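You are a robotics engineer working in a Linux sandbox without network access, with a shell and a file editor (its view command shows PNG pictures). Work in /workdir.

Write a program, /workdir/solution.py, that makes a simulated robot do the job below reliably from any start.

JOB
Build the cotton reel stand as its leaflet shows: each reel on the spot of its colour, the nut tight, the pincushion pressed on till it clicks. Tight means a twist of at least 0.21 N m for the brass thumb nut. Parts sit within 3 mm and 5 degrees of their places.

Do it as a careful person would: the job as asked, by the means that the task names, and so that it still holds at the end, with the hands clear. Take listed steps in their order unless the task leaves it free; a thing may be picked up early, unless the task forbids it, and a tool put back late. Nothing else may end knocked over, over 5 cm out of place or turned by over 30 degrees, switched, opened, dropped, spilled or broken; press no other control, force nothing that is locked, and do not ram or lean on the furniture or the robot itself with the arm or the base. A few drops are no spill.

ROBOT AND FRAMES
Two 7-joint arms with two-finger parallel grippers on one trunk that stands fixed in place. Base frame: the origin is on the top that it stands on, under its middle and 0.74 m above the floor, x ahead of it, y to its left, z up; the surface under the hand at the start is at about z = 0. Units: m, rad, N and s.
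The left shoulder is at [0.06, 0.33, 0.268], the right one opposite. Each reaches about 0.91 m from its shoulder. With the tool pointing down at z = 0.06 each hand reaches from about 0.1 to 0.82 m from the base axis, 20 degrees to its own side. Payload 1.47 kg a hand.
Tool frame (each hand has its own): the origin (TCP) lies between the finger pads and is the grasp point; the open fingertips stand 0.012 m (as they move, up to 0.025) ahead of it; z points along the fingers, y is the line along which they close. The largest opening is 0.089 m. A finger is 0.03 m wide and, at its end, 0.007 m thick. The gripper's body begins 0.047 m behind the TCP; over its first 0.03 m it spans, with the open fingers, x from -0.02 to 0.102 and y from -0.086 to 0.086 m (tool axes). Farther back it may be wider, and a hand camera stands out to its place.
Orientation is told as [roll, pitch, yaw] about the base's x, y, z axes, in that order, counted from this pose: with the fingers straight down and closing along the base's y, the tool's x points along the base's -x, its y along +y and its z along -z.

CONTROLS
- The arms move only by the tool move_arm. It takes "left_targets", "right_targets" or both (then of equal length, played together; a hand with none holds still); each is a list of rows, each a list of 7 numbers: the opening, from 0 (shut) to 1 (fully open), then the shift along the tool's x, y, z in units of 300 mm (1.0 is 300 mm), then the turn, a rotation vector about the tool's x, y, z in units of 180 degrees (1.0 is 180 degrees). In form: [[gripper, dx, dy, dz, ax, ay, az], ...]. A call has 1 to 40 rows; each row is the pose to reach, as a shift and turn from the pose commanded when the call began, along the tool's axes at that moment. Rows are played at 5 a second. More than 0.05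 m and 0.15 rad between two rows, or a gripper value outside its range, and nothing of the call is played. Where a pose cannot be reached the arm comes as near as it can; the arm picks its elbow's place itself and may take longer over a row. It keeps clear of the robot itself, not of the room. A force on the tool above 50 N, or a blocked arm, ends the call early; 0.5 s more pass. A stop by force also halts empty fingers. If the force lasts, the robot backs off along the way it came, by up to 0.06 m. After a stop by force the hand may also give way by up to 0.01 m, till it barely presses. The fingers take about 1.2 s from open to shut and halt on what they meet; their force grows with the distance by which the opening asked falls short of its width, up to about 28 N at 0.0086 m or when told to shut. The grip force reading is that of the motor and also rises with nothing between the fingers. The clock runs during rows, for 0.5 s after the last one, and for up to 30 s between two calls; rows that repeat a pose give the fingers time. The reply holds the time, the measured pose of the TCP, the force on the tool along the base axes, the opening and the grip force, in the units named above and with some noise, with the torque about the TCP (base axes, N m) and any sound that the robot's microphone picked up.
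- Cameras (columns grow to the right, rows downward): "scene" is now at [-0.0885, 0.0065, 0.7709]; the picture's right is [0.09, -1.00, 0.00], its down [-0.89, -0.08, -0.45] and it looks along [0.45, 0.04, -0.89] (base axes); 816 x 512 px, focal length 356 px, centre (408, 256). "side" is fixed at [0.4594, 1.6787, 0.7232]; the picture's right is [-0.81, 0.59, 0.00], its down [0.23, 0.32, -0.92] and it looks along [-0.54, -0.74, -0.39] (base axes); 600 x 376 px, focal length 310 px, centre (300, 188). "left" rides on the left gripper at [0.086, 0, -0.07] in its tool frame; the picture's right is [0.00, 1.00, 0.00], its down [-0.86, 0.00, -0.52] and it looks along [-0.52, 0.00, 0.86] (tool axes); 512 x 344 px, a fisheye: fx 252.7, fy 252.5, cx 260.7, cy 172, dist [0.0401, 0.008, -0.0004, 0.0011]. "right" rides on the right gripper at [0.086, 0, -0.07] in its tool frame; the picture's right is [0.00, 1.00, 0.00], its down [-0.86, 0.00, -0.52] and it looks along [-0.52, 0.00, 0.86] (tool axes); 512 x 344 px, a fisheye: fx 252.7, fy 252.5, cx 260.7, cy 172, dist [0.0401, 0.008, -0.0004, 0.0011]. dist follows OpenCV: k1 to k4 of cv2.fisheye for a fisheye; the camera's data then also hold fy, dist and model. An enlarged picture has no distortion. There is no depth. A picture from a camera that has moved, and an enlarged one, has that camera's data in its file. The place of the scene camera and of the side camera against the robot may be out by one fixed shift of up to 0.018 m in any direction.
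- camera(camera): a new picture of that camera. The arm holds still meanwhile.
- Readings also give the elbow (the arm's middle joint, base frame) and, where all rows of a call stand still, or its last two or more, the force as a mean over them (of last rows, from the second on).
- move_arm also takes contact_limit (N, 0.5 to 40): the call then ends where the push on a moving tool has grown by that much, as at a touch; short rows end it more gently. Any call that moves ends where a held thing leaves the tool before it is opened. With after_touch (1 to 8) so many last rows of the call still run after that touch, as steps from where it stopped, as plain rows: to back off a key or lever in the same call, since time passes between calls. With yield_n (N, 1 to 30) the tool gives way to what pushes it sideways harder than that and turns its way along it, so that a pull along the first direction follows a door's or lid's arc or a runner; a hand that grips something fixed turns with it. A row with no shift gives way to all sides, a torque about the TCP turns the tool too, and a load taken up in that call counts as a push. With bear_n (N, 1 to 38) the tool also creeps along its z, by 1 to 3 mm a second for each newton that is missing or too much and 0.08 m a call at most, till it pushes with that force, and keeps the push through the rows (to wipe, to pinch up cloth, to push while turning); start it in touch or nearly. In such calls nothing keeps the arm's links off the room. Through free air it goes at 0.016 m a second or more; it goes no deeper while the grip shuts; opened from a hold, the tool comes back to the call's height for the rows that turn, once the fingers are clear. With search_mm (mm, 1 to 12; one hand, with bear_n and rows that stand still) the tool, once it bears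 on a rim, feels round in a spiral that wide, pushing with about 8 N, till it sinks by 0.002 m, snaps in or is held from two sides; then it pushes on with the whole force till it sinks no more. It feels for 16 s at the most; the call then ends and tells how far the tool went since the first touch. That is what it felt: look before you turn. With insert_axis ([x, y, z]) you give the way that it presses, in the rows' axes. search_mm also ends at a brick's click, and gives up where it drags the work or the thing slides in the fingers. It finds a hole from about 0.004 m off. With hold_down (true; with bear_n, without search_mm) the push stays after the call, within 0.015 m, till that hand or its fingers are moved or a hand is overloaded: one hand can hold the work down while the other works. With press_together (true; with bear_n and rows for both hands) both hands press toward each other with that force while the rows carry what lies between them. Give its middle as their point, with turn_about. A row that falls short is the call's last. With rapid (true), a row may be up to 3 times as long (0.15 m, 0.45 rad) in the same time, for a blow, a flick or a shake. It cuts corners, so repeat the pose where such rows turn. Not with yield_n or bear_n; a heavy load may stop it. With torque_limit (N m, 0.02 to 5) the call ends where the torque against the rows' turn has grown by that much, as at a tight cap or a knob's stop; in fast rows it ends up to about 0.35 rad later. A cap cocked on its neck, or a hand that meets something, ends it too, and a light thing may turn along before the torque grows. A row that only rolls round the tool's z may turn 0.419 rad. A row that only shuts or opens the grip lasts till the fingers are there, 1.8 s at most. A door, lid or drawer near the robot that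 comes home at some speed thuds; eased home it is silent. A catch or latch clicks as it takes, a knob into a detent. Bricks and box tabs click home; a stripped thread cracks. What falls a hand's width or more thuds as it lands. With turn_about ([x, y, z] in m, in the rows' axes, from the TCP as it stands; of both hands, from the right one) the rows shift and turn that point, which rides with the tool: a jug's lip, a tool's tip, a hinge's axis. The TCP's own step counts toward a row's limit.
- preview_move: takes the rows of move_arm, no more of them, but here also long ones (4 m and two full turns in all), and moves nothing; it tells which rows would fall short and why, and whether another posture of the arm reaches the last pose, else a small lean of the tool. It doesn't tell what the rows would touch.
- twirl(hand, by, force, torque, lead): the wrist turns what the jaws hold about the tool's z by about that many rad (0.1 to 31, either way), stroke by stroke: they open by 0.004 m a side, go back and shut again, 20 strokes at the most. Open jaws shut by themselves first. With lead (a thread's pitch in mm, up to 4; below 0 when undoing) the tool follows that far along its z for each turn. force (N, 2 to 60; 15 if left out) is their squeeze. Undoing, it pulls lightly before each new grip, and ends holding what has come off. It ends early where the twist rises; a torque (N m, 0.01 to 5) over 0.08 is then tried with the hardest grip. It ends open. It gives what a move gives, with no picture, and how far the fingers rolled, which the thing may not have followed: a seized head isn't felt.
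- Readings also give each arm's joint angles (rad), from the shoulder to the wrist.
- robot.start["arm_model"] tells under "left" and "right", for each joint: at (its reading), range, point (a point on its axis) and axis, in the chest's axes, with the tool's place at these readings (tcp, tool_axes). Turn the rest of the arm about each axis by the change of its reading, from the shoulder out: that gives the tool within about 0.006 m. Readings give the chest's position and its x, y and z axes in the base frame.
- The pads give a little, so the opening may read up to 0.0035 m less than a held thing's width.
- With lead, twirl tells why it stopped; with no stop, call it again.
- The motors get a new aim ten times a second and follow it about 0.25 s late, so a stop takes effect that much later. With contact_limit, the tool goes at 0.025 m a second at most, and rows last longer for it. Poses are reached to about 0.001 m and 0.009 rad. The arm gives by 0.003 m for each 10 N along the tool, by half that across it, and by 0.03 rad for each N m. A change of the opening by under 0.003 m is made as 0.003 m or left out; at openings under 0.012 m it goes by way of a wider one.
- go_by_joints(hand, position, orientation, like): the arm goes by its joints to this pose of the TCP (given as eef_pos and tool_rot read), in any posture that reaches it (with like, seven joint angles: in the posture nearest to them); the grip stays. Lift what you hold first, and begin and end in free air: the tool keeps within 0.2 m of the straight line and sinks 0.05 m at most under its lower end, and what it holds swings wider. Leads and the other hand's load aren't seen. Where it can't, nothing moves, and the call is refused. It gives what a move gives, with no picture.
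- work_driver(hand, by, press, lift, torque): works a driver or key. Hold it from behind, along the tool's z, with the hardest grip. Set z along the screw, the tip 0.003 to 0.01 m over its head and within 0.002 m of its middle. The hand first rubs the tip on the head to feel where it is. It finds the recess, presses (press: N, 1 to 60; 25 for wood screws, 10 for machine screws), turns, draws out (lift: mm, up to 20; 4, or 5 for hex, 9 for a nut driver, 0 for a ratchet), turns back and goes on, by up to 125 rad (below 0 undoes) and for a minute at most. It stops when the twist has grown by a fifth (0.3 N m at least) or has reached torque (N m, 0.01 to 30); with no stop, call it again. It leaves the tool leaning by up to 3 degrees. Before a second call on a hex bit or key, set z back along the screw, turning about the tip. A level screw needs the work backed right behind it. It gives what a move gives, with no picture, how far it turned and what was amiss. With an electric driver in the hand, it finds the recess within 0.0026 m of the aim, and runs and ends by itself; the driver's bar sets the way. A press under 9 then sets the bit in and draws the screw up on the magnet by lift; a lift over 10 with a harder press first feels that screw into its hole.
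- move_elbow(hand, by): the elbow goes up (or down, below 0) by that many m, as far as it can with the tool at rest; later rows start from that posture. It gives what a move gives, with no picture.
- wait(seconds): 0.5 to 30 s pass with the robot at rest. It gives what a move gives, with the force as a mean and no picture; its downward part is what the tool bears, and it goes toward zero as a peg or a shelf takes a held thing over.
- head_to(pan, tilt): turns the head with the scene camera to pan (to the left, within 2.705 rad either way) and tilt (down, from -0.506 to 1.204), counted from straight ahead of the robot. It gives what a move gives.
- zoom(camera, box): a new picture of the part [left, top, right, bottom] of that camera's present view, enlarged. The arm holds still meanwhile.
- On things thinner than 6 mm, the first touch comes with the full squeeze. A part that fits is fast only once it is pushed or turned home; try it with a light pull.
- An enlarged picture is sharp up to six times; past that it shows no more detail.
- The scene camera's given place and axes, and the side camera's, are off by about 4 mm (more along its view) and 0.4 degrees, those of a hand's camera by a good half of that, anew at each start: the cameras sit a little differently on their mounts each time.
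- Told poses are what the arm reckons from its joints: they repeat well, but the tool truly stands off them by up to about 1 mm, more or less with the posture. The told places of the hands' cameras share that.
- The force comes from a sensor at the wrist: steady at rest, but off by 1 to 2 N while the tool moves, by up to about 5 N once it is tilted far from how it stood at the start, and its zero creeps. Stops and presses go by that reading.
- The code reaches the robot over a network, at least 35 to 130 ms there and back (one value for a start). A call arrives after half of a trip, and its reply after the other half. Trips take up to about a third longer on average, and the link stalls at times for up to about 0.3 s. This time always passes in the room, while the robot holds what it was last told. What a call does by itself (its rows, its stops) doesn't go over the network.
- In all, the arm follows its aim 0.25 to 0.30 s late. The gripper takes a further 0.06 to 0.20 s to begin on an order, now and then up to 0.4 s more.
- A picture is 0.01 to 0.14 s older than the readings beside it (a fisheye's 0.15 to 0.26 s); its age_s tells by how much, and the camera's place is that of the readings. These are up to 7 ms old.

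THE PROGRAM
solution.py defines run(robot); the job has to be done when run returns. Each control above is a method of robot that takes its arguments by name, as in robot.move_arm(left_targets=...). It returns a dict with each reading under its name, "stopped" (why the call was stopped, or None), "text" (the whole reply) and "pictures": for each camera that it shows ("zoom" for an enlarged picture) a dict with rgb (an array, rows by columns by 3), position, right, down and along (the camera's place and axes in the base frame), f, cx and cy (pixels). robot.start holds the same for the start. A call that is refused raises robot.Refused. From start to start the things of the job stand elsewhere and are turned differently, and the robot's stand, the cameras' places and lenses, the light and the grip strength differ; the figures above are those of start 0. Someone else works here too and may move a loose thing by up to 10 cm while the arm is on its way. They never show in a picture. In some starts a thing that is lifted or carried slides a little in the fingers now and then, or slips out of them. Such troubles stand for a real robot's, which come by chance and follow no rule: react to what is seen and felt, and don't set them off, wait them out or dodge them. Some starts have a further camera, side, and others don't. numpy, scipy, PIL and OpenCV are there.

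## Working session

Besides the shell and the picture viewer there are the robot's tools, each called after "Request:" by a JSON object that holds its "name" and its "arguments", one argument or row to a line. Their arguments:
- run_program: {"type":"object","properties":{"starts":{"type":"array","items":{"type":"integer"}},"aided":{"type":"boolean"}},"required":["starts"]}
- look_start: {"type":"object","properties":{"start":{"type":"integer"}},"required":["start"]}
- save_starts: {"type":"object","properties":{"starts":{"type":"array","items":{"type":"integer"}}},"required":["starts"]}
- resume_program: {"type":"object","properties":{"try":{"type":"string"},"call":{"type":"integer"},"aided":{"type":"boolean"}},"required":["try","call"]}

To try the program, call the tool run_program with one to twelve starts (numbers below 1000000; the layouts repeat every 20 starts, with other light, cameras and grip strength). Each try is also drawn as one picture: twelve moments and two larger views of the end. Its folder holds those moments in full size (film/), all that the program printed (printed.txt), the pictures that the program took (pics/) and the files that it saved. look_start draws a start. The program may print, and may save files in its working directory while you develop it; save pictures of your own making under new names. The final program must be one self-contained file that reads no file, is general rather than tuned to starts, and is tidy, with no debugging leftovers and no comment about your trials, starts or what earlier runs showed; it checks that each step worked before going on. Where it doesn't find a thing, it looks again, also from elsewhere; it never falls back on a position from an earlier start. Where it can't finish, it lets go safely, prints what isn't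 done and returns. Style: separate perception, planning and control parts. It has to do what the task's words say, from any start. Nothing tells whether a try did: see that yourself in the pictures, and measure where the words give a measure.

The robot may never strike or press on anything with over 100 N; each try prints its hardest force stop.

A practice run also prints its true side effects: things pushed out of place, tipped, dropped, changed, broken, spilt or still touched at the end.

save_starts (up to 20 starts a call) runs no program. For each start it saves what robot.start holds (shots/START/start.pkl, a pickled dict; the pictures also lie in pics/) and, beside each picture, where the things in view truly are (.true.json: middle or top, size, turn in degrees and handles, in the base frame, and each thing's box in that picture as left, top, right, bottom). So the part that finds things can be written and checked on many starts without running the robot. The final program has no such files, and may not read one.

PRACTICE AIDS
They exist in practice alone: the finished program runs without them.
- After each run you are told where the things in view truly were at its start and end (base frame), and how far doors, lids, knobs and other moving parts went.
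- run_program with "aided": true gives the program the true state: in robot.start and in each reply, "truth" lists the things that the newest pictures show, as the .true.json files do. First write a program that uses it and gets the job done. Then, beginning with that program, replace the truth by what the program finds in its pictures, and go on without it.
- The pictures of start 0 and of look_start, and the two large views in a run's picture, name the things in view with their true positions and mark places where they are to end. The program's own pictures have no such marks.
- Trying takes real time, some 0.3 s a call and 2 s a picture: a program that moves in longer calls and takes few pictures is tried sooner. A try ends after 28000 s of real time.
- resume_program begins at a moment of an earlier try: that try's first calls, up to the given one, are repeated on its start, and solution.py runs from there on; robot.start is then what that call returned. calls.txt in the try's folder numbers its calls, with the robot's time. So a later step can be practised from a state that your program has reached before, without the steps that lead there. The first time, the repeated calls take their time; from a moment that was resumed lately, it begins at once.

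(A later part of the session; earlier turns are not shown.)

Request:
{"name": "run_program", "arguments": {
  "starts": [219,220,223,224,225,226]
}}

```text
start 219: the program ran to its end; ended at 1010 s after 558 calls; force stops 0; side effects: none; picture: runs/044_start219/film.png
truly, at the start (base frame, m): reel stand base middle [0.355, 0.011, 0.09], turned -85.0 degrees; red cotton reel middle [0.196, -0.042, 0.023], turned -165.0 degrees; orange cotton reel middle [0.258, 0.414, 0.023], turned 74.0 degrees; yellow cotton reel middle [0.379, 0.157, 0.023], turned 65.0 degrees; green cotton reel middle [0.393, 0.236, 0.023], turned 70.0 degrees; blue cotton reel middle [0.309, 0.184, 0.023], turned 41.0 degrees; purple cotton reel middle [0.135, 0.246, 0.023], turned -130.0 degrees; small white cotton reel middle [0.38, -0.419, 0.016], turned 134.0 degrees; small black cotton reel middle [0.322, -0.131, 0.016], turned 6.0 degrees; small pink cotton reel middle [0.149, 0.039, 0.016], turned 126.0 degrees; turned column middle [0.28, 0.287, 0.04], turned -129.0 degrees; upper tier middle [0.364, -0.245, 0.022], turned 118.0 degrees; brass thumb nut middle [0.042, -0.224, 0.007], turned 60.0 degrees; pincushion middle [0.242, -0.379, 0.019], turned 116.0 degrees; reel stand leaflet middle [0.577, 0.01, 0.133], turned -90.0 degrees; red peg middle [0.408, 0.53, 0.065], turned 90.0 degrees
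truly, at the end (base frame, m): reel stand base middle [0.355, 0.011, 0.09], turned -85.0 degrees; red cotton reel middle [0.36, -0.053, 0.049], turned -127.0 degrees; orange cotton reel middle [0.413, -0.016, 0.049], turned 127.0 degrees; yellow cotton reel middle [0.407, 0.048, 0.049], turned 2.0 degrees; green cotton reel middle [0.349, 0.075, 0.049], turned 98.0 degrees; blue cotton reel middle [0.296, 0.038, 0.049], turned 104.0 degrees; purple cotton reel middle [0.303, -0.026, 0.049], turned -177.0 degrees; small white cotton reel middle [0.377, -0.019, 0.13], turned -77.0 degrees; small black cotton reel middle [0.371, 0.045, 0.13], turned 40.0 degrees; small pink cotton reel middle [0.317, 0.008, 0.13], turned 36.0 degrees; turned column middle [0.355, 0.011, 0.066], turned -143.0 degrees; upper tier middle [0.355, 0.011, 0.128], turned -86.0 degrees; brass thumb nut middle [0.355, 0.011, 0.157], turned 41.0 degrees; pincushion middle [0.355, 0.011, 0.188], turned 115.0 degrees; red peg middle [0.351, 0.53, 0.065], turned 90.0 degrees; red peg middle [0.351, 0.59, 0.065], turned 90.0 degrees
The stand is built.

start 220: the program ran to its end; ended at 907 s after 487 calls; force stops 0; side effects: none; picture: runs/044_start220/film.png
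truly, at the start (base frame, m): reel stand base middle [0.328, 0.01, 0.09], turned -90.0 degrees; red cotton reel middle [0.538, 0.308, 0.023], turned 118.0 degrees; orange cotton reel middle [0.239, 0.161, 0.023], turned 82.0 degrees; yellow cotton reel middle [0.178, 0.149, 0.023], turned -92.0 degrees; green cotton reel middle [0.433, 0.262, 0.023], turned -12.0 degrees; blue cotton reel middle [0.399, 0.34, 0.023], turned 106.0 degrees; purple cotton reel middle [0.205, 0.218, 0.023], turned 113.0 degrees; small white cotton reel middle [0.252, -0.148, 0.016], turned 126.0 degrees; small black cotton reel middle [0.317, 0.144, 0.016], turned -45.0 degrees; small pink cotton reel middle [0.308, -0.111, 0.016], turned 3.0 degrees; turned column middle [0.513, 0.236, 0.04], turned 107.0 degrees; upper tier middle [0.135, -0.057, 0.022], turned -126.0 degrees; brass thumb nut middle [0.287, -0.266, 0.007], turned 40.0 degrees; pincushion middle [0.372, -0.303, 0.019], turned 131.0 degrees; reel stand leaflet middle [0.531, -0.035, 0.133], turned -90.0 degrees
truly, at the end (base frame, m): reel stand base middle [0.328, 0.01, 0.09], turned -90.0 degrees; red cotton reel middle [0.327, -0.054, 0.049], turned -53.0 degrees; orange cotton reel middle [0.383, -0.022, 0.049], turned -81.0 degrees; yellow cotton reel middle [0.382, 0.042, 0.049], turned -44.0 degrees; green cotton reel middle [0.327, 0.074, 0.049], turned 16.0 degrees; blue cotton reel middle [0.272, 0.041, 0.049], turned 159.0 degrees; purple cotton reel middle [0.272, -0.022, 0.049], turned 97.0 degrees; small white cotton reel middle [0.346, -0.021, 0.13], turned -142.0 degrees; small black cotton reel middle [0.344, 0.043, 0.13], turned -75.0 degrees; small pink cotton reel middle [0.289, 0.009, 0.13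], turned 113.0 degrees; turned column middle [0.328, 0.01, 0.066], turned 111.0 degrees; upper tier middle [0.327, 0.01, 0.128], turned -89.0 degrees; brass thumb nut middle [0.328, 0.01, 0.157], turned -2.0 degrees; pincushion middle [0.328, 0.01, 0.188], turned 131.0 degrees; red peg middle [0.351, 0.53, 0.065], turned 90.0 degrees; red peg middle [0.351, 0.59, 0.065], turned 90.0 degrees
The stand is built.

start 223: the program ran to its end; ended at 989 s after 509 calls; force stops 0; side effects: none; picture: runs/044_start223/film.png
truly, at the start (base frame, m): reel stand base middle [0.375, 0.004, 0.09], turned -89.0 degrees; red cotton reel middle [0.349, 0.241, 0.023], turned -77.0 degrees; orange cotton reel middle [0.345, 0.13, 0.023], turned 90.0 degrees; yellow cotton reel middle [0.132, 0.16, 0.023], turned -129.0 degrees; green cotton reel middle [0.469, 0.305, 0.023], turned -38.0 degrees; blue cotton reel middle [0.511, 0.226, 0.023], turned 155.0 degrees; purple cotton reel middle [0.244, 0.244, 0.023], turned 26.0 degrees; small white cotton reel middle [0.27, -0.332, 0.016], turned 33.0 degrees; small black cotton reel middle [0.498, 0.043, 0.016], turned 72.0 degrees; small pink cotton reel middle [0.199, -0.04, 0.016], turned -37.0 degrees; turned column middle [0.122, 0.233, 0.04], turned -131.0 degrees; upper tier middle [0.3, -0.173, 0.022], turned -101.0 degrees; brass thumb nut middle [0.24, -0.433, 0.007], turned -163.0 degrees; pincushion middle [0.438, -0.383, 0.019], turned -54.0 degrees; reel stand leaflet middle [0.63, -0.069, 0.133], turned -90.0 degrees; red peg middle [0.401, 0.48, 0.065], turned 90.0 degrees
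truly, at the end (base frame, m): reel stand base middle [0.375, 0.004, 0.09], turned -89.0 degrees; red cotton reel middle [0.377, -0.06, 0.049], turned 83.0 degrees; orange cotton reel middle [0.432, -0.028, 0.049], turned -180.0 degrees; yellow cotton reel middle [0.43, 0.037, 0.049], turned 64.0 degrees; green cotton reel middle [0.374, 0.068, 0.049], turned -6.0 degrees; blue cotton reel middle [0.319, 0.035, 0.049], turned -129.0 degrees; purple cotton reel middle [0.319, -0.03, 0.049], turned 8.0 degrees; small white cotton reel middle [0.396, -0.028, 0.13], turned 60.0 degrees; small black cotton reel middle [0.393, 0.036, 0.13], turned -16.0 degrees; small pink cotton reel middle [0.339, 0.001, 0.13], turned 67.0 degrees; turned column middle [0.375, 0.003, 0.066], turned -141.0 degrees; upper tier middle [0.375, 0.004, 0.128], turned -87.0 degrees; brass thumb nut middle [0.375, 0.004, 0.157], turned -169.0 degrees; pincushion middle [0.375, 0.004, 0.188], turned -53.0 degrees; red peg middle [0.401, 0.48, 0.065], turned 90.0 degrees; red peg middle [0.401, 0.54, 0.065], turned 90.0 degrees
Trying again: the right arm was stopped: stopped in row 5 (right hand): the held thing left the tool; the commanded pose is now the measured one.
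The stand is built.

start 224: the program ran to its end; ended at 862 s after 445 calls; force stops 0; side effects: none; picture: runs/044_start224/film.png
truly, at the start (base frame, m): reel stand base middle [0.418, -0.125, 0.09], turned 1.0 degrees; red cotton reel middle [0.389, 0.181, 0.023], turned -31.0 degrees; orange cotton reel middle [0.186, 0.035, 0.023], turned 110.0 degrees; yellow cotton reel middle [0.479, 0.04, 0.023], turned 45.0 degrees; green cotton reel middle [0.131, 0.197, 0.023], turned -54.0 degrees; blue cotton reel middle [0.328, 0.015, 0.023], turned -23.0 degrees; purple cotton reel middle [0.262, -0.084, 0.023], turned 34.0 degrees; small white cotton reel middle [0.203, -0.451, 0.016], turned -127.0 degrees; small black cotton reel middle [0.291, -0.301, 0.016], turned -56.0 degrees; small pink cotton reel middle [0.356, -0.308, 0.016], turned -124.0 degrees; turned column middle [0.212, 0.168, 0.04], turned -25.0 degrees; upper tier middle [0.145, -0.087, 0.022], turned -124.0 degrees; brass thumb nut middle [0.228, -0.541, 0.007], turned 167.0 degrees; pincushion middle [0.466, -0.285, 0.019], turned 17.0 degrees; reel stand leaflet middle [0.633, -0.038, 0.133], turned -89.0 degrees
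truly, at the end (base frame, m): reel stand base middle [0.419, -0.125, 0.09], turned 0.0 degrees; red cotton reel middle [0.483, -0.124, 0.049], turned 32.0 degrees; orange cotton reel middle [0.451, -0.069, 0.049], turned -68.0 degrees; yellow cotton reel middle [0.387, -0.069, 0.049], turned -142.0 degrees; green cotton reel middle [0.355, -0.125, 0.049], turned 20.0 degrees; blue cotton reel middle [0.388, -0.18, 0.049], turned 20.0 degrees; purple cotton reel middle [0.452, -0.18, 0.049], turned 30.0 degrees; small white cotton reel middle [0.449, -0.106, 0.13], turned 65.0 degrees; small black cotton reel middle [0.386, -0.108, 0.13], turned -115.0 degrees; small pink cotton reel middle [0.42, -0.162, 0.13], turned 175.0 degrees; turned column middle [0.419, -0.125, 0.066], turned -37.0 degrees; upper tier middle [0.418, -0.125, 0.128], turned 2.0 degrees; brass thumb nut middle [0.419, -0.125, 0.157], turned 134.0 degrees; pincushion middle [0.419, -0.125, 0.188], turned 17.0 degrees; red peg middle [0.401, 0.44, 0.065], turned 90.0 degrees
The stand is built.

start 225: the program ran to its end; ended at 869 s after 448 calls; force stops 0; side effects: none; picture: runs/044_start225/film.png
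truly, at the start (base frame, m): reel stand base middle [0.276, 0.058, 0.09], turned 74.0 degrees; red cotton reel middle [0.164, 0.265, 0.023], turned -7.0 degrees; orange cotton reel middle [0.465, 0.032, 0.023], turned -122.0 degrees; yellow cotton reel middle [0.401, 0.216, 0.023], turned -78.0 degrees; green cotton reel middle [0.461, 0.122, 0.023], turned -76.0 degrees; blue cotton reel middle [0.412, 0.364, 0.023], turned -122.0 degrees; purple cotton reel middle [0.458, 0.197, 0.023], turned -30.0 degrees; small white cotton reel middle [0.261, -0.144, 0.016], turned -107.0 degrees; small black cotton reel middle [0.117, 0.042, 0.016], turned 80.0 degrees; small pink cotton reel middle [0.179, -0.214, 0.016], turned 102.0 degrees; turned column middle [0.234, 0.358, 0.04], turned 28.0 degrees; upper tier middle [0.466, -0.214, 0.022], turned -169.0 degrees; brass thumb nut middle [0.456, -0.1, 0.007], turned -174.0 degrees; pincushion middle [0.324, -0.284, 0.019], turned -137.0 degrees; reel stand leaflet middle [0.628, 0.091, 0.133], turned -88.0 degrees; red peg middle [0.401, 0.58, 0.065], turned 90.0 degrees
truly, at the end (base frame, m): reel stand base middle [0.274, 0.06, 0.09], turned 76.0 degrees; red cotton reel middle [0.289, 0.122, 0.049], turned -4.0 degrees; orange cotton reel middle [0.228, 0.104, 0.049], turned -82.0 degrees; yellow cotton reel middle [0.213, 0.043, 0.049], turned -30.0 degrees; green cotton reel middle [0.259, -0.002, 0.049], turned 175.0 degrees; blue cotton reel middle [0.32, 0.016, 0.049], turned 97.0 degrees; purple cotton reel middle [0.336, 0.078, 0.049], turned -67.0 degrees; small white cotton reel middle [0.264, 0.094, 0.13], turned -97.0 degrees; small black cotton reel middle [0.248, 0.032, 0.13], turned 68.0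 degrees; small pink cotton reel middle [0.309, 0.049, 0.13], turned -174.0 degrees; turned column middle [0.274, 0.06, 0.066], turned -23.0 degrees; upper tier middle [0.273, 0.059, 0.128], turned 76.0 degrees; brass thumb nut middle [0.274, 0.06, 0.157], turned 174.0 degrees; pincushion middle [0.274, 0.06, 0.188], turned -106.0 degrees; red peg middle [0.401, 0.58, 0.065], turned 90.0 degrees
The stand is built.

start 226: the program ran to its end; ended at 954 s after 487 calls; force stops 0; side effects: none; picture: runs/044_start226/film.png
truly, at the start (base frame, m): reel stand base middle [0.193, 0.007, 0.09], turned -35.0 degrees; red cotton reel middle [0.246, 0.361, 0.023], turned 172.0 degrees; orange cotton reel middle [0.361, 0.364, 0.023], turned -83.0 degrees; yellow cotton reel middle [0.413, 0.179, 0.023], turned 22.0 degrees; green cotton reel middle [0.301, 0.213, 0.023], turned -66.0 degrees; blue cotton reel middle [0.393, 0.309, 0.023], turned -80.0 degrees; purple cotton reel middle [0.237, 0.236, 0.023], turned -153.0 degrees; small white cotton reel middle [0.396, -0.348, 0.016], turned -97.0 degrees; small black cotton reel middle [0.348, 0.082, 0.016], turned 111.0 degrees; small pink cotton reel middle [0.434, -0.412, 0.016], turned 64.0 degrees; turned column middle [0.483, 0.093, 0.04], turned -119.0 degrees; upper tier middle [0.444, -0.142, 0.022], turned 11.0 degrees; brass thumb nut middle [0.433, 0.033, 0.007], turned 99.0 degrees; pincushion middle [0.231, -0.255, 0.019], turned 137.0 degrees; reel stand leaflet middle [0.629, 0.186, 0.133], turned -91.0 degrees; red peg middle [0.458, 0.58, 0.065], turned 90.0 degrees
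truly, at the end (base frame, m): reel stand base middle [0.193, 0.007, 0.09], turned -35.0 degrees; red cotton reel middle [0.245, -0.03, 0.049], turned 128.0 degrees; orange cotton reel middle [0.25, 0.034, 0.049], turned -110.0 degrees; yellow cotton reel middle [0.198, 0.071, 0.049], turned 53.0 degrees; green cotton reel middle [0.14, 0.044, 0.049], turned -16.0 degrees; blue cotton reel middle [0.134, -0.02, 0.049], turned 13.0 degrees; purple cotton reel middle [0.186, -0.057, 0.049], turned 173.0 degrees; small white cotton reel middle [0.229, 0.004, 0.13], turned 146.0 degrees; small black cotton reel middle [0.176, 0.041, 0.13], turned 8.0 degrees; small pink cotton reel middle [0.171, -0.024, 0.13], turned 127.0 degrees; turned column middle [0.193, 0.007, 0.066], turned -125.0 degrees; upper tier middle [0.192, 0.007, 0.128], turned -35.0 degrees; brass thumb nut middle [0.193, 0.007, 0.157], turned 53.0 degrees; pincushion middle [0.193, 0.007, 0.188], turned 137.0 degrees; red peg middle [0.401, 0.58, 0.065], turned 90.0 degrees
The stand is built.
```

```bash
cd /workdir; ls; cat build.sh; wc -l src/*.py solution.py; diff -r src /tmp/src_044 && echo same; ls runs | tail -12
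```

```text
__pycache__
build.sh
dev
pics
runs
shots
solution.py
src
start0
#!/bin/bash
cd /workdir; cat src/*.py > dev/lib.py; cat src/*.py "$@" > solution.py; python3 -m py_compile solution.py; wc -l solution.py; date
   295 src/00_head.py
   569 src/10_perception.py
   191 src/15_world.py
   570 src/20_planning.py
   248 src/30_control.py
   575 src/40_task.py
  2528 solution.py
  4976 total
same
041_start219
041_start220
041_start221
041_start222
042_start219
043_start219
044_start219
044_start220
044_start223
044_start224
044_start225
044_start226
```

Request:
{"name": "run_program", "arguments": {
  "starts": [227,228,229,230,231,232]
}}

```text
start 227: the program ran to its end; ended at 1066 s after 551 calls; force stops 0; side effects: none; picture: runs/045_start227/film.png
truly, at the start (base frame, m): reel stand base middle [0.356, 0.057, 0.09], turned -103.0 degrees; red cotton reel middle [0.097, 0.064, 0.023], turned 115.0 degrees; orange cotton reel middle [0.415, 0.239, 0.023], turned -166.0 degrees; yellow cotton reel middle [0.298, 0.243, 0.023], turned -108.0 degrees; green cotton reel middle [0.268, -0.087, 0.023], turned 82.0 degrees; blue cotton reel middle [0.213, 0.124, 0.023], turned -171.0 degrees; purple cotton reel middle [0.494, 0.29, 0.023], turned -47.0 degrees; small white cotton reel middle [0.13, -0.178, 0.016], turned 76.0 degrees; small black cotton reel middle [0.276, -0.193, 0.016], turned -176.0 degrees; small pink cotton reel middle [0.291, -0.31, 0.016], turned -61.0 degrees; turned column middle [0.368, 0.323, 0.04], turned 41.0 degrees; upper tier middle [0.381, -0.178, 0.022], turned 168.0 degrees; brass thumb nut middle [0.353, -0.28, 0.007], turned -72.0 degrees; pincushion middle [0.437, -0.292, 0.019], turned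 -89.0 degrees; reel stand leaflet middle [0.578, 0.026, 0.133], turned -91.0 degrees; red peg middle [0.408, 0.53, 0.065], turned 90.0 degrees
truly, at the end (base frame, m): reel stand base middle [0.356, 0.057, 0.09], turned -103.0 degrees; red cotton reel middle [0.342, -0.005, 0.049], turned -113.0 degrees; orange cotton reel middle [0.404, 0.014, 0.049], turned -61.0 degrees; yellow cotton reel middle [0.418, 0.075, 0.049], turned -158.0 degrees; green cotton reel middle [0.371, 0.12, 0.049], turned 96.0 degrees; blue cotton reel middle [0.31, 0.101, 0.049], turned -95.0 degrees; purple cotton reel middle [0.294, 0.039, 0.049], turned -110.0 degrees; small white cotton reel middle [0.368, 0.02, 0.13], turned 38.0 degrees; small black cotton reel middle [0.383, 0.083, 0.13], turned -104.0 degrees; small pink cotton reel middle [0.321, 0.064, 0.13], turned 157.0 degrees; turned column middle [0.356, 0.057, 0.066], turned 16.0 degrees; upper tier middle [0.357, 0.056, 0.128], turned -103.0 degrees; brass thumb nut middle [0.356, 0.057, 0.157], turned -124.0 degrees; pincushion middle [0.356, 0.057, 0.188], turned -88.0 degrees; red peg middle [0.351, 0.53, 0.065], turned 90.0 degrees; red peg middle [0.351, 0.59, 0.065], turned 90.0 degrees
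Trying again: the left arm was stopped: stopped in row 5 (left hand): the held thing left the tool; the commanded pose is now the measured one.
Trying again: the small white reel can't be set down.
While withdrawing: the right arm was stopped: stopped in row 3 (right hand): the arm was blocked (upper arm on something outside); the commanded pose is now the measured one.
Trying again: the right arm was stopped: stopped in row 8 (right hand): the held thing left the tool; the commanded pose is now the measured one.
The stand is built.

start 228: the program ran to its end; ended at 1040 s after 552 calls; force stops 0; side effects: none; picture: runs/045_start228/film.png
truly, at the start (base frame, m): reel stand base middle [0.337, -0.02, 0.09], turned -179.0 degrees; red cotton reel middle [0.403, 0.383, 0.023], turned -39.0 degrees; orange cotton reel middle [0.29, 0.15, 0.023], turned 62.0 degrees; yellow cotton reel middle [0.281, 0.352, 0.023], turned -84.0 degrees; green cotton reel middle [0.415, 0.112, 0.023], turned -40.0 degrees; blue cotton reel middle [0.194, -0.204, 0.023], turned 117.0 degrees; purple cotton reel middle [0.476, 0.085, 0.023], turned 12.0 degrees; small white cotton reel middle [0.258, -0.148, 0.016], turned -171.0 degrees; small black cotton reel middle [0.404, -0.317, 0.016], turned 61.0 degrees; small pink cotton reel middle [0.202, 0.071, 0.016], turned 138.0 degrees; turned column middle [0.483, 0.239, 0.04], turned -70.0 degrees; upper tier middle [0.422, -0.195, 0.022], turned 9.0 degrees; brass thumb nut middle [0.411, -0.374, 0.007], turned 75.0 degrees; pincushion middle [0.125, -0.122, 0.019], turned -167.0 degrees; red peg middle [0.401, 0.48, 0.065], turned 90.0 degrees; red peg middle [0.458, 0.48, 0.065], turned 90.0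 degrees
truly, at the end (base frame, m): reel stand base middle [0.337, -0.021, 0.09], turned -178.0 degrees; red cotton reel middle [0.274, -0.023, 0.049], turned 109.0 degrees; orange cotton reel middle [0.307, -0.078, 0.049], turned 118.0 degrees; yellow cotton reel middle [0.371, -0.075, 0.049], turned -26.0 degrees; green cotton reel middle [0.401, -0.018, 0.049], turned -128.0 degrees; blue cotton reel middle [0.367, 0.036, 0.049], turned -124.0 degrees; purple cotton reel middle [0.303, 0.033, 0.049], turned 67.0 degrees; small white cotton reel middle [0.306, -0.042, 0.13], turned -157.0 degrees; small black cotton reel middle [0.37, -0.039, 0.13], turned 169.0 degrees; small pink cotton reel middle [0.337, 0.016, 0.13], turned 140.0 degrees; turned column middle [0.337, -0.021, 0.066], turned -66.0 degrees; upper tier middle [0.337, -0.021, 0.128], turned -178.0 degrees; brass thumb nut middle [0.337, -0.021, 0.157], turned 56.0 degrees; pincushion middle [0.337, -0.021, 0.188], turned -165.0 degrees; red peg middle [0.401, 0.48, 0.065], turned 90.0 degrees; red peg middle [0.401, 0.54, 0.065], turned 90.0 degrees
Trying again: the right arm was stopped: stopped in row 13 (right hand): the held thing left the tool; the commanded pose is now the measured one.
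The stand is built.

start 229: the program ran to its end; ended at 913 s after 461 calls; force stops 0; side effects: none; picture: runs/045_start229/film.png
truly, at the start (base frame, m): reel stand base middle [0.378, 0.06, 0.09], turned -90.0 degrees; red cotton reel middle [0.198, 0.093, 0.023], turned 114.0 degrees; orange cotton reel middle [0.358, 0.359, 0.023], turned -58.0 degrees; yellow cotton reel middle [0.201, 0.185, 0.023], turned -41.0 degrees; green cotton reel middle [0.456, 0.385, 0.023], turned 149.0 degrees; blue cotton reel middle [0.471, -0.096, 0.023], turned -12.0 degrees; purple cotton reel middle [0.246, 0.017, 0.023], turned -81.0 degrees; small white cotton reel middle [0.491, -0.215, 0.016], turned 133.0 degrees; small black cotton reel middle [0.168, -0.039, 0.016], turned 113.0 degrees; small pink cotton reel middle [0.254, -0.235, 0.016], turned 64.0 degrees; turned column middle [0.457, 0.253, 0.04], turned 127.0 degrees; upper tier middle [0.336, -0.116, 0.022], turned 91.0 degrees; brass thumb nut middle [0.231, -0.065, 0.007], turned -116.0 degrees; pincushion middle [0.522, -0.305, 0.019], turned -95.0 degrees; reel stand leaflet middle [0.627, 0.06, 0.133], turned -90.0 degrees
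truly, at the end (base frame, m): reel stand base middle [0.378, 0.06, 0.09], turned -90.0 degrees; red cotton reel middle [0.379, -0.004, 0.049], turned 113.0 degrees; orange cotton reel middle [0.434, 0.028, 0.049], turned -152.0 degrees; yellow cotton reel middle [0.434, 0.093, 0.049], turned 8.0 degrees; green cotton reel middle [0.378, 0.124, 0.049], turned -172.0 degrees; blue cotton reel middle [0.323, 0.092, 0.049], turned -133.0 degrees; purple cotton reel middle [0.323, 0.028, 0.049], turned -68.0 degrees; small white cotton reel middle [0.398, 0.028, 0.13], turned 73.0 degrees; small black cotton reel middle [0.397, 0.092, 0.13], turned 71.0 degrees; small pink cotton reel middle [0.341, 0.059, 0.13], turned 140.0 degrees; turned column middle [0.378, 0.06, 0.066], turned 116.0 degrees; upper tier middle [0.378, 0.06, 0.128], turned -90.0 degrees; brass thumb nut middle [0.378, 0.06, 0.157], turned -153.0 degrees; pincushion middle [0.378, 0.06, 0.188], turned -95.0 degrees; red peg middle [0.401, 0.58, 0.065], turned 90.0 degrees
The stand is built.

start 230: the program ran to its end; ended at 857 s after 434 calls; force stops 0; side effects: none; picture: runs/045_start230/film.png
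truly, at the start (base frame, m): reel stand base middle [0.288, -0.318, 0.09], turned -128.0 degrees; red cotton reel middle [0.464, -0.307, 0.023], turned -142.0 degrees; orange cotton reel middle [0.482, -0.075, 0.023], turned 123.0 degrees; yellow cotton reel middle [0.339, -0.051, 0.023], turned 108.0 degrees; green cotton reel middle [0.312, -0.16, 0.023], turned 91.0 degrees; blue cotton reel middle [0.541, 0.011, 0.023], turned 162.0 degrees; purple cotton reel middle [0.246, -0.116, 0.023], turned -144.0 degrees; small white cotton reel middle [0.127, -0.46, 0.016], turned 66.0 degrees; small black cotton reel middle [0.371, -0.65, 0.016], turned -148.0 degrees; small pink cotton reel middle [0.552, -0.604, 0.016], turned 170.0 degrees; turned column middle [0.447, 0.003, 0.04], turned 44.0 degrees; upper tier middle [0.363, -0.539, 0.022], turned -138.0 degrees; brass thumb nut middle [0.246, -0.629, 0.007], turned 34.0 degrees; pincushion middle [0.475, -0.664, 0.019], turned -74.0 degrees; red peg middle [0.458, 0.23, 0.065], turned 90.0 degrees; red peg middle [0.401, 0.23, 0.065], turned 90.0 degrees
truly, at the end (base frame, m): reel stand base middle [0.288, -0.318, 0.09], turned -128.0 degrees; red cotton reel middle [0.249, -0.368, 0.049], turned 52.0 degrees; orange cotton reel middle [0.312, -0.377, 0.049], turned 157.0 degrees; yellow cotton reel middle [0.352, -0.327, 0.049], turned -128.0 degrees; green cotton reel middle [0.328, -0.267, 0.049], turned 79.0 degrees; blue cotton reel middle [0.264, -0.258, 0.049], turned 144.0 degrees; purple cotton reel middle [0.224, -0.308, 0.049], turned -159.0 degrees; small white cotton reel middle [0.284, -0.355, 0.13], turned 97.0 degrees; small black cotton reel middle [0.321, -0.303, 0.13], turned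 173.0 degrees; small pink cotton reel middle [0.258, -0.297, 0.13], turned -143.0 degrees; turned column middle [0.288, -0.317, 0.066], turned 37.0 degrees; upper tier middle [0.287, -0.318, 0.128], turned -126.0 degrees; brass thumb nut middle [0.288, -0.318, 0.157], turned 13.0 degrees; pincushion middle [0.288, -0.318, 0.188], turned -73.0 degrees
Trying again: the right hand's views of the base disagree.
The stand is built.

start 231: the program ran to its end; ended at 1052 s after 552 calls; force stops 0; side effects: none; picture: runs/045_start231/film.png
truly, at the start (base frame, m): reel stand base middle [0.378, -0.107, 0.09], turned 179.0 degrees; red cotton reel middle [0.389, 0.248, 0.023], turned 83.0 degrees; orange cotton reel middle [0.184, 0.093, 0.023], turned -168.0 degrees; yellow cotton reel middle [0.233, -0.016, 0.023], turned -142.0 degrees; green cotton reel middle [0.107, 0.065, 0.023], turned 148.0 degrees; blue cotton reel middle [0.457, 0.15, 0.023], turned -15.0 degrees; purple cotton reel middle [0.348, 0.125, 0.023], turned 50.0 degrees; small white cotton reel middle [0.213, -0.16, 0.016], turned -60.0 degrees; small black cotton reel middle [0.275, -0.231, 0.016], turned -15.0 degrees; small pink cotton reel middle [0.12, -0.219, 0.016], turned -175.0 degrees; turned column middle [0.48, 0.229, 0.04], turned 166.0 degrees; upper tier middle [0.399, -0.334, 0.022], turned -108.0 degrees; brass thumb nut middle [0.148, -0.473, 0.007], turned -65.0 degrees; pincushion middle [0.25, -0.441, 0.019], turned -68.0 degrees; reel stand leaflet middle [0.613, -0.163, 0.133], turned -92.0 degrees
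truly, at the end (base frame, m): reel stand base middle [0.379, -0.107, 0.09], turned 179.0 degrees; red cotton reel middle [0.314, -0.105, 0.049], turned 141.0 degrees; orange cotton reel middle [0.344, -0.161, 0.049], turned -139.0 degrees; yellow cotton reel middle [0.408, -0.163, 0.049], turned -84.0 degrees; green cotton reel middle [0.443, -0.109, 0.049], turned -153.0 degrees; blue cotton reel middle [0.411, -0.052, 0.049], turned -143.0 degrees; purple cotton reel middle [0.347, -0.051, 0.049], turned 51.0 degrees; small white cotton reel middle [0.344, -0.124, 0.13], turned -7.0 degrees; small black cotton reel middle [0.408, -0.127, 0.13], turned 129.0 degrees; small pink cotton reel middle [0.38, -0.07, 0.13], turned 157.0 degrees; turned column middle [0.379, -0.106, 0.066], turned 163.0 degrees; upper tier middle [0.378, -0.107, 0.128], turned 176.0 degrees; brass thumb nut middle [0.379, -0.107, 0.157], turned 29.0 degrees; pincushion middle [0.379, -0.107, 0.188], turned -38.0 degrees; red peg middle [0.401, 0.44, 0.065], turned 90.0 degrees
Trying again: the left arm was stopped: stopped in row 5 (left hand): the held thing left the tool; the commanded pose is now the measured one.
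The stand is built.

start 232: the program ran to its end; ended at 962 s after 503 calls; force stops 0; side effects: none; picture: runs/045_start232/film.png
truly, at the start (base frame, m): reel stand base middle [0.224, 0.025, 0.09], turned 93.0 degrees; red cotton reel middle [0.227, 0.256, 0.023], turned -143.0 degrees; orange cotton reel middle [0.432, 0.357, 0.023], turned -13.0 degrees; yellow cotton reel middle [0.306, 0.218, 0.023], turned 50.0 degrees; green cotton reel middle [0.291, 0.324, 0.023], turned -160.0 degrees; blue cotton reel middle [0.421, 0.018, 0.023], turned -66.0 degrees; purple cotton reel middle [0.16, 0.174, 0.023], turned 75.0 degrees; small white cotton reel middle [0.455, -0.075, 0.016], turned 61.0 degrees; small black cotton reel middle [0.412, -0.179, 0.016], turned 21.0 degrees; small pink cotton reel middle [0.362, -0.111, 0.016], turned 29.0 degrees; turned column middle [0.374, 0.373, 0.04], turned -91.0 degrees; upper tier middle [0.183, -0.229, 0.022], turned -8.0 degrees; brass thumb nut middle [0.403, -0.311, 0.007], turned -84.0 degrees; pincushion middle [0.342, -0.244, 0.019], turned -85.0 degrees; reel stand leaflet middle [0.624, 0.074, 0.133], turned -90.0 degrees
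truly, at the end (base frame, m): reel stand base middle [0.224, 0.025, 0.09], turned 93.0 degrees; red cotton reel middle [0.221, 0.089, 0.049], turned -126.0 degrees; orange cotton reel middle [0.167, 0.054, 0.049], turned 72.0 degrees; yellow cotton reel middle [0.17, -0.01, 0.049], turned 37.0 degrees; green cotton reel middle [0.228, -0.039, 0.049], turned -164.0 degrees; blue cotton reel middle [0.28, -0.004, 0.049], turned 23.0 degrees; purple cotton reel middle [0.278, 0.059, 0.049], turned -96.0 degrees; small white cotton reel middle [0.203, 0.057, 0.13], turned 97.0 degrees; small black cotton reel middle [0.208, -0.007, 0.13], turned -156.0 degrees; small pink cotton reel middle [0.261, 0.028, 0.13], turned 66.0 degrees; turned column middle [0.224, 0.025, 0.066], turned -94.0 degrees; upper tier middle [0.224, 0.026, 0.128], turned 94.0 degrees; brass thumb nut middle [0.224, 0.025, 0.157], turned -110.0 degrees; pincushion middle [0.224, 0.025, 0.188], turned -85.0 degrees; red peg middle [0.401, 0.58, 0.065], turned 90.0 degrees
Trying again: the left arm was stopped: stopped in row 8 (left hand): the held thing left the tool; the commanded pose is now the measured one.
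The stand is built.
```

```bash
cd /workdir; grep -n "MISHAP\|== \|grasp " runs/045_start227/trace.txt | cut -c1-220; cat runs/045_start227/printed.txt | cut -c1-300
```

```text
4:[ 72  127.8] == mount column
5:[ 76  139.2] grasp left tilt -0.0 yaw -90 [0.367 0.322 0.   ]
9:[ 85  151.8] !! MISHAP the left arm was stopped: stopped in row 5 (left hand): the held thing left the tool; the commanded pose is now the measured one
10:[ 90  158.7] == mount column
11:[ 90  158.7] == search ['column']
12:[114  215.1] grasp left tilt -0.0 yaw -90 [0.3787 0.2856 0.    ]
19:[140  259.2] == mount red reel
20:[149  272.5] grasp left tilt -0.0 yaw 90 [ 0.0976  0.0622 -0.    ]
27:[167  301.3] == mount orange reel
28:[173  309.5] grasp left tilt -0.0 yaw -120 [ 0.4152  0.2384 -0.    ]
35:[194  343.7] == mount yellow reel
36:[200  351.4] grasp left tilt -0.0 yaw 90 [ 0.2982  0.2424 -0.    ]
43:[218  375.7] == mount green reel
44:[227  388.8] grasp left tilt -0.0 yaw 90 [ 0.2697 -0.0885 -0.    ]
51:[248  417.8] == mount blue reel
52:[255  427.6] grasp left tilt -0.0 yaw 90 [ 0.2119  0.1237 -0.    ]
59:[273  452.6] == mount purple reel
60:[279  460.3] grasp left tilt -0.0 yaw -75 [ 0.494   0.2899 -0.    ]
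67:[303  493.5] == mount upper tier
68:[309  502.9] grasp right tilt -0.0 yaw -75 [ 0.3834 -0.1796  0.    ]
77:[329  546.6] == mount small white reel
78:[335  566.5] grasp right tilt -0.3 yaw 135 [ 0.132  -0.1803  0.    ]
81:[342  575.0] == aside small white reel
82:[342  575.0] !! MISHAP the small white reel can't be set down
84:[343  585.0] !! MISHAP the right arm was stopped: stopped in row 3 (right hand): the arm was blocked (upper arm on something outside); the commanded pose is now the measured one
85:[343  585.0] == mount small white reel
90:[360  606.2] == mount small black reel
91:[366  614.5] grasp right tilt -0.0 yaw 150 [ 0.2774 -0.1942  0.    ]
98:[384  639.8] == mount small pink reel
99:[387  648.6] grasp right tilt -0.0 yaw -120 [ 0.2917 -0.3109  0.    ]
103:[399  661.9] !! MISHAP the right arm was stopped: stopped in row 8 (right hand): the held thing left the tool; the commanded pose is now the measured one
104:[404  670.1] == mount small pink reel
105:[404  670.1] == search ['small pink reel']
106:[428  718.2] grasp right tilt 0.6 yaw -127 [ 0.3699 -0.209   0.012 ]
113:[455  756.4] == mount thumb nut
114:[461  764.1] grasp right tilt -0.0 yaw 180 [ 0.3553 -0.2811  0.    ]
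131:[505  991.4] == mount pincushion
132:[511  999.4] grasp right tilt -0.0 yaw 150 [ 0.4375 -0.2928 -0.    ]
Trying again: the left arm was stopped: stopped in row 5 (left hand): the held thing left the tool; the commanded pose is now the measured one.
Trying again: the small white reel can't be set down.
While withdrawing: the right arm was stopped: stopped in row 3 (right hand): the arm was blocked (upper arm on something outside); the commanded pose is now the measured one.
Trying again: the right arm was stopped: stopped in row 8 (right hand): the held thing left the tool; the commanded pose is now the measured one.
The stand is built.
```

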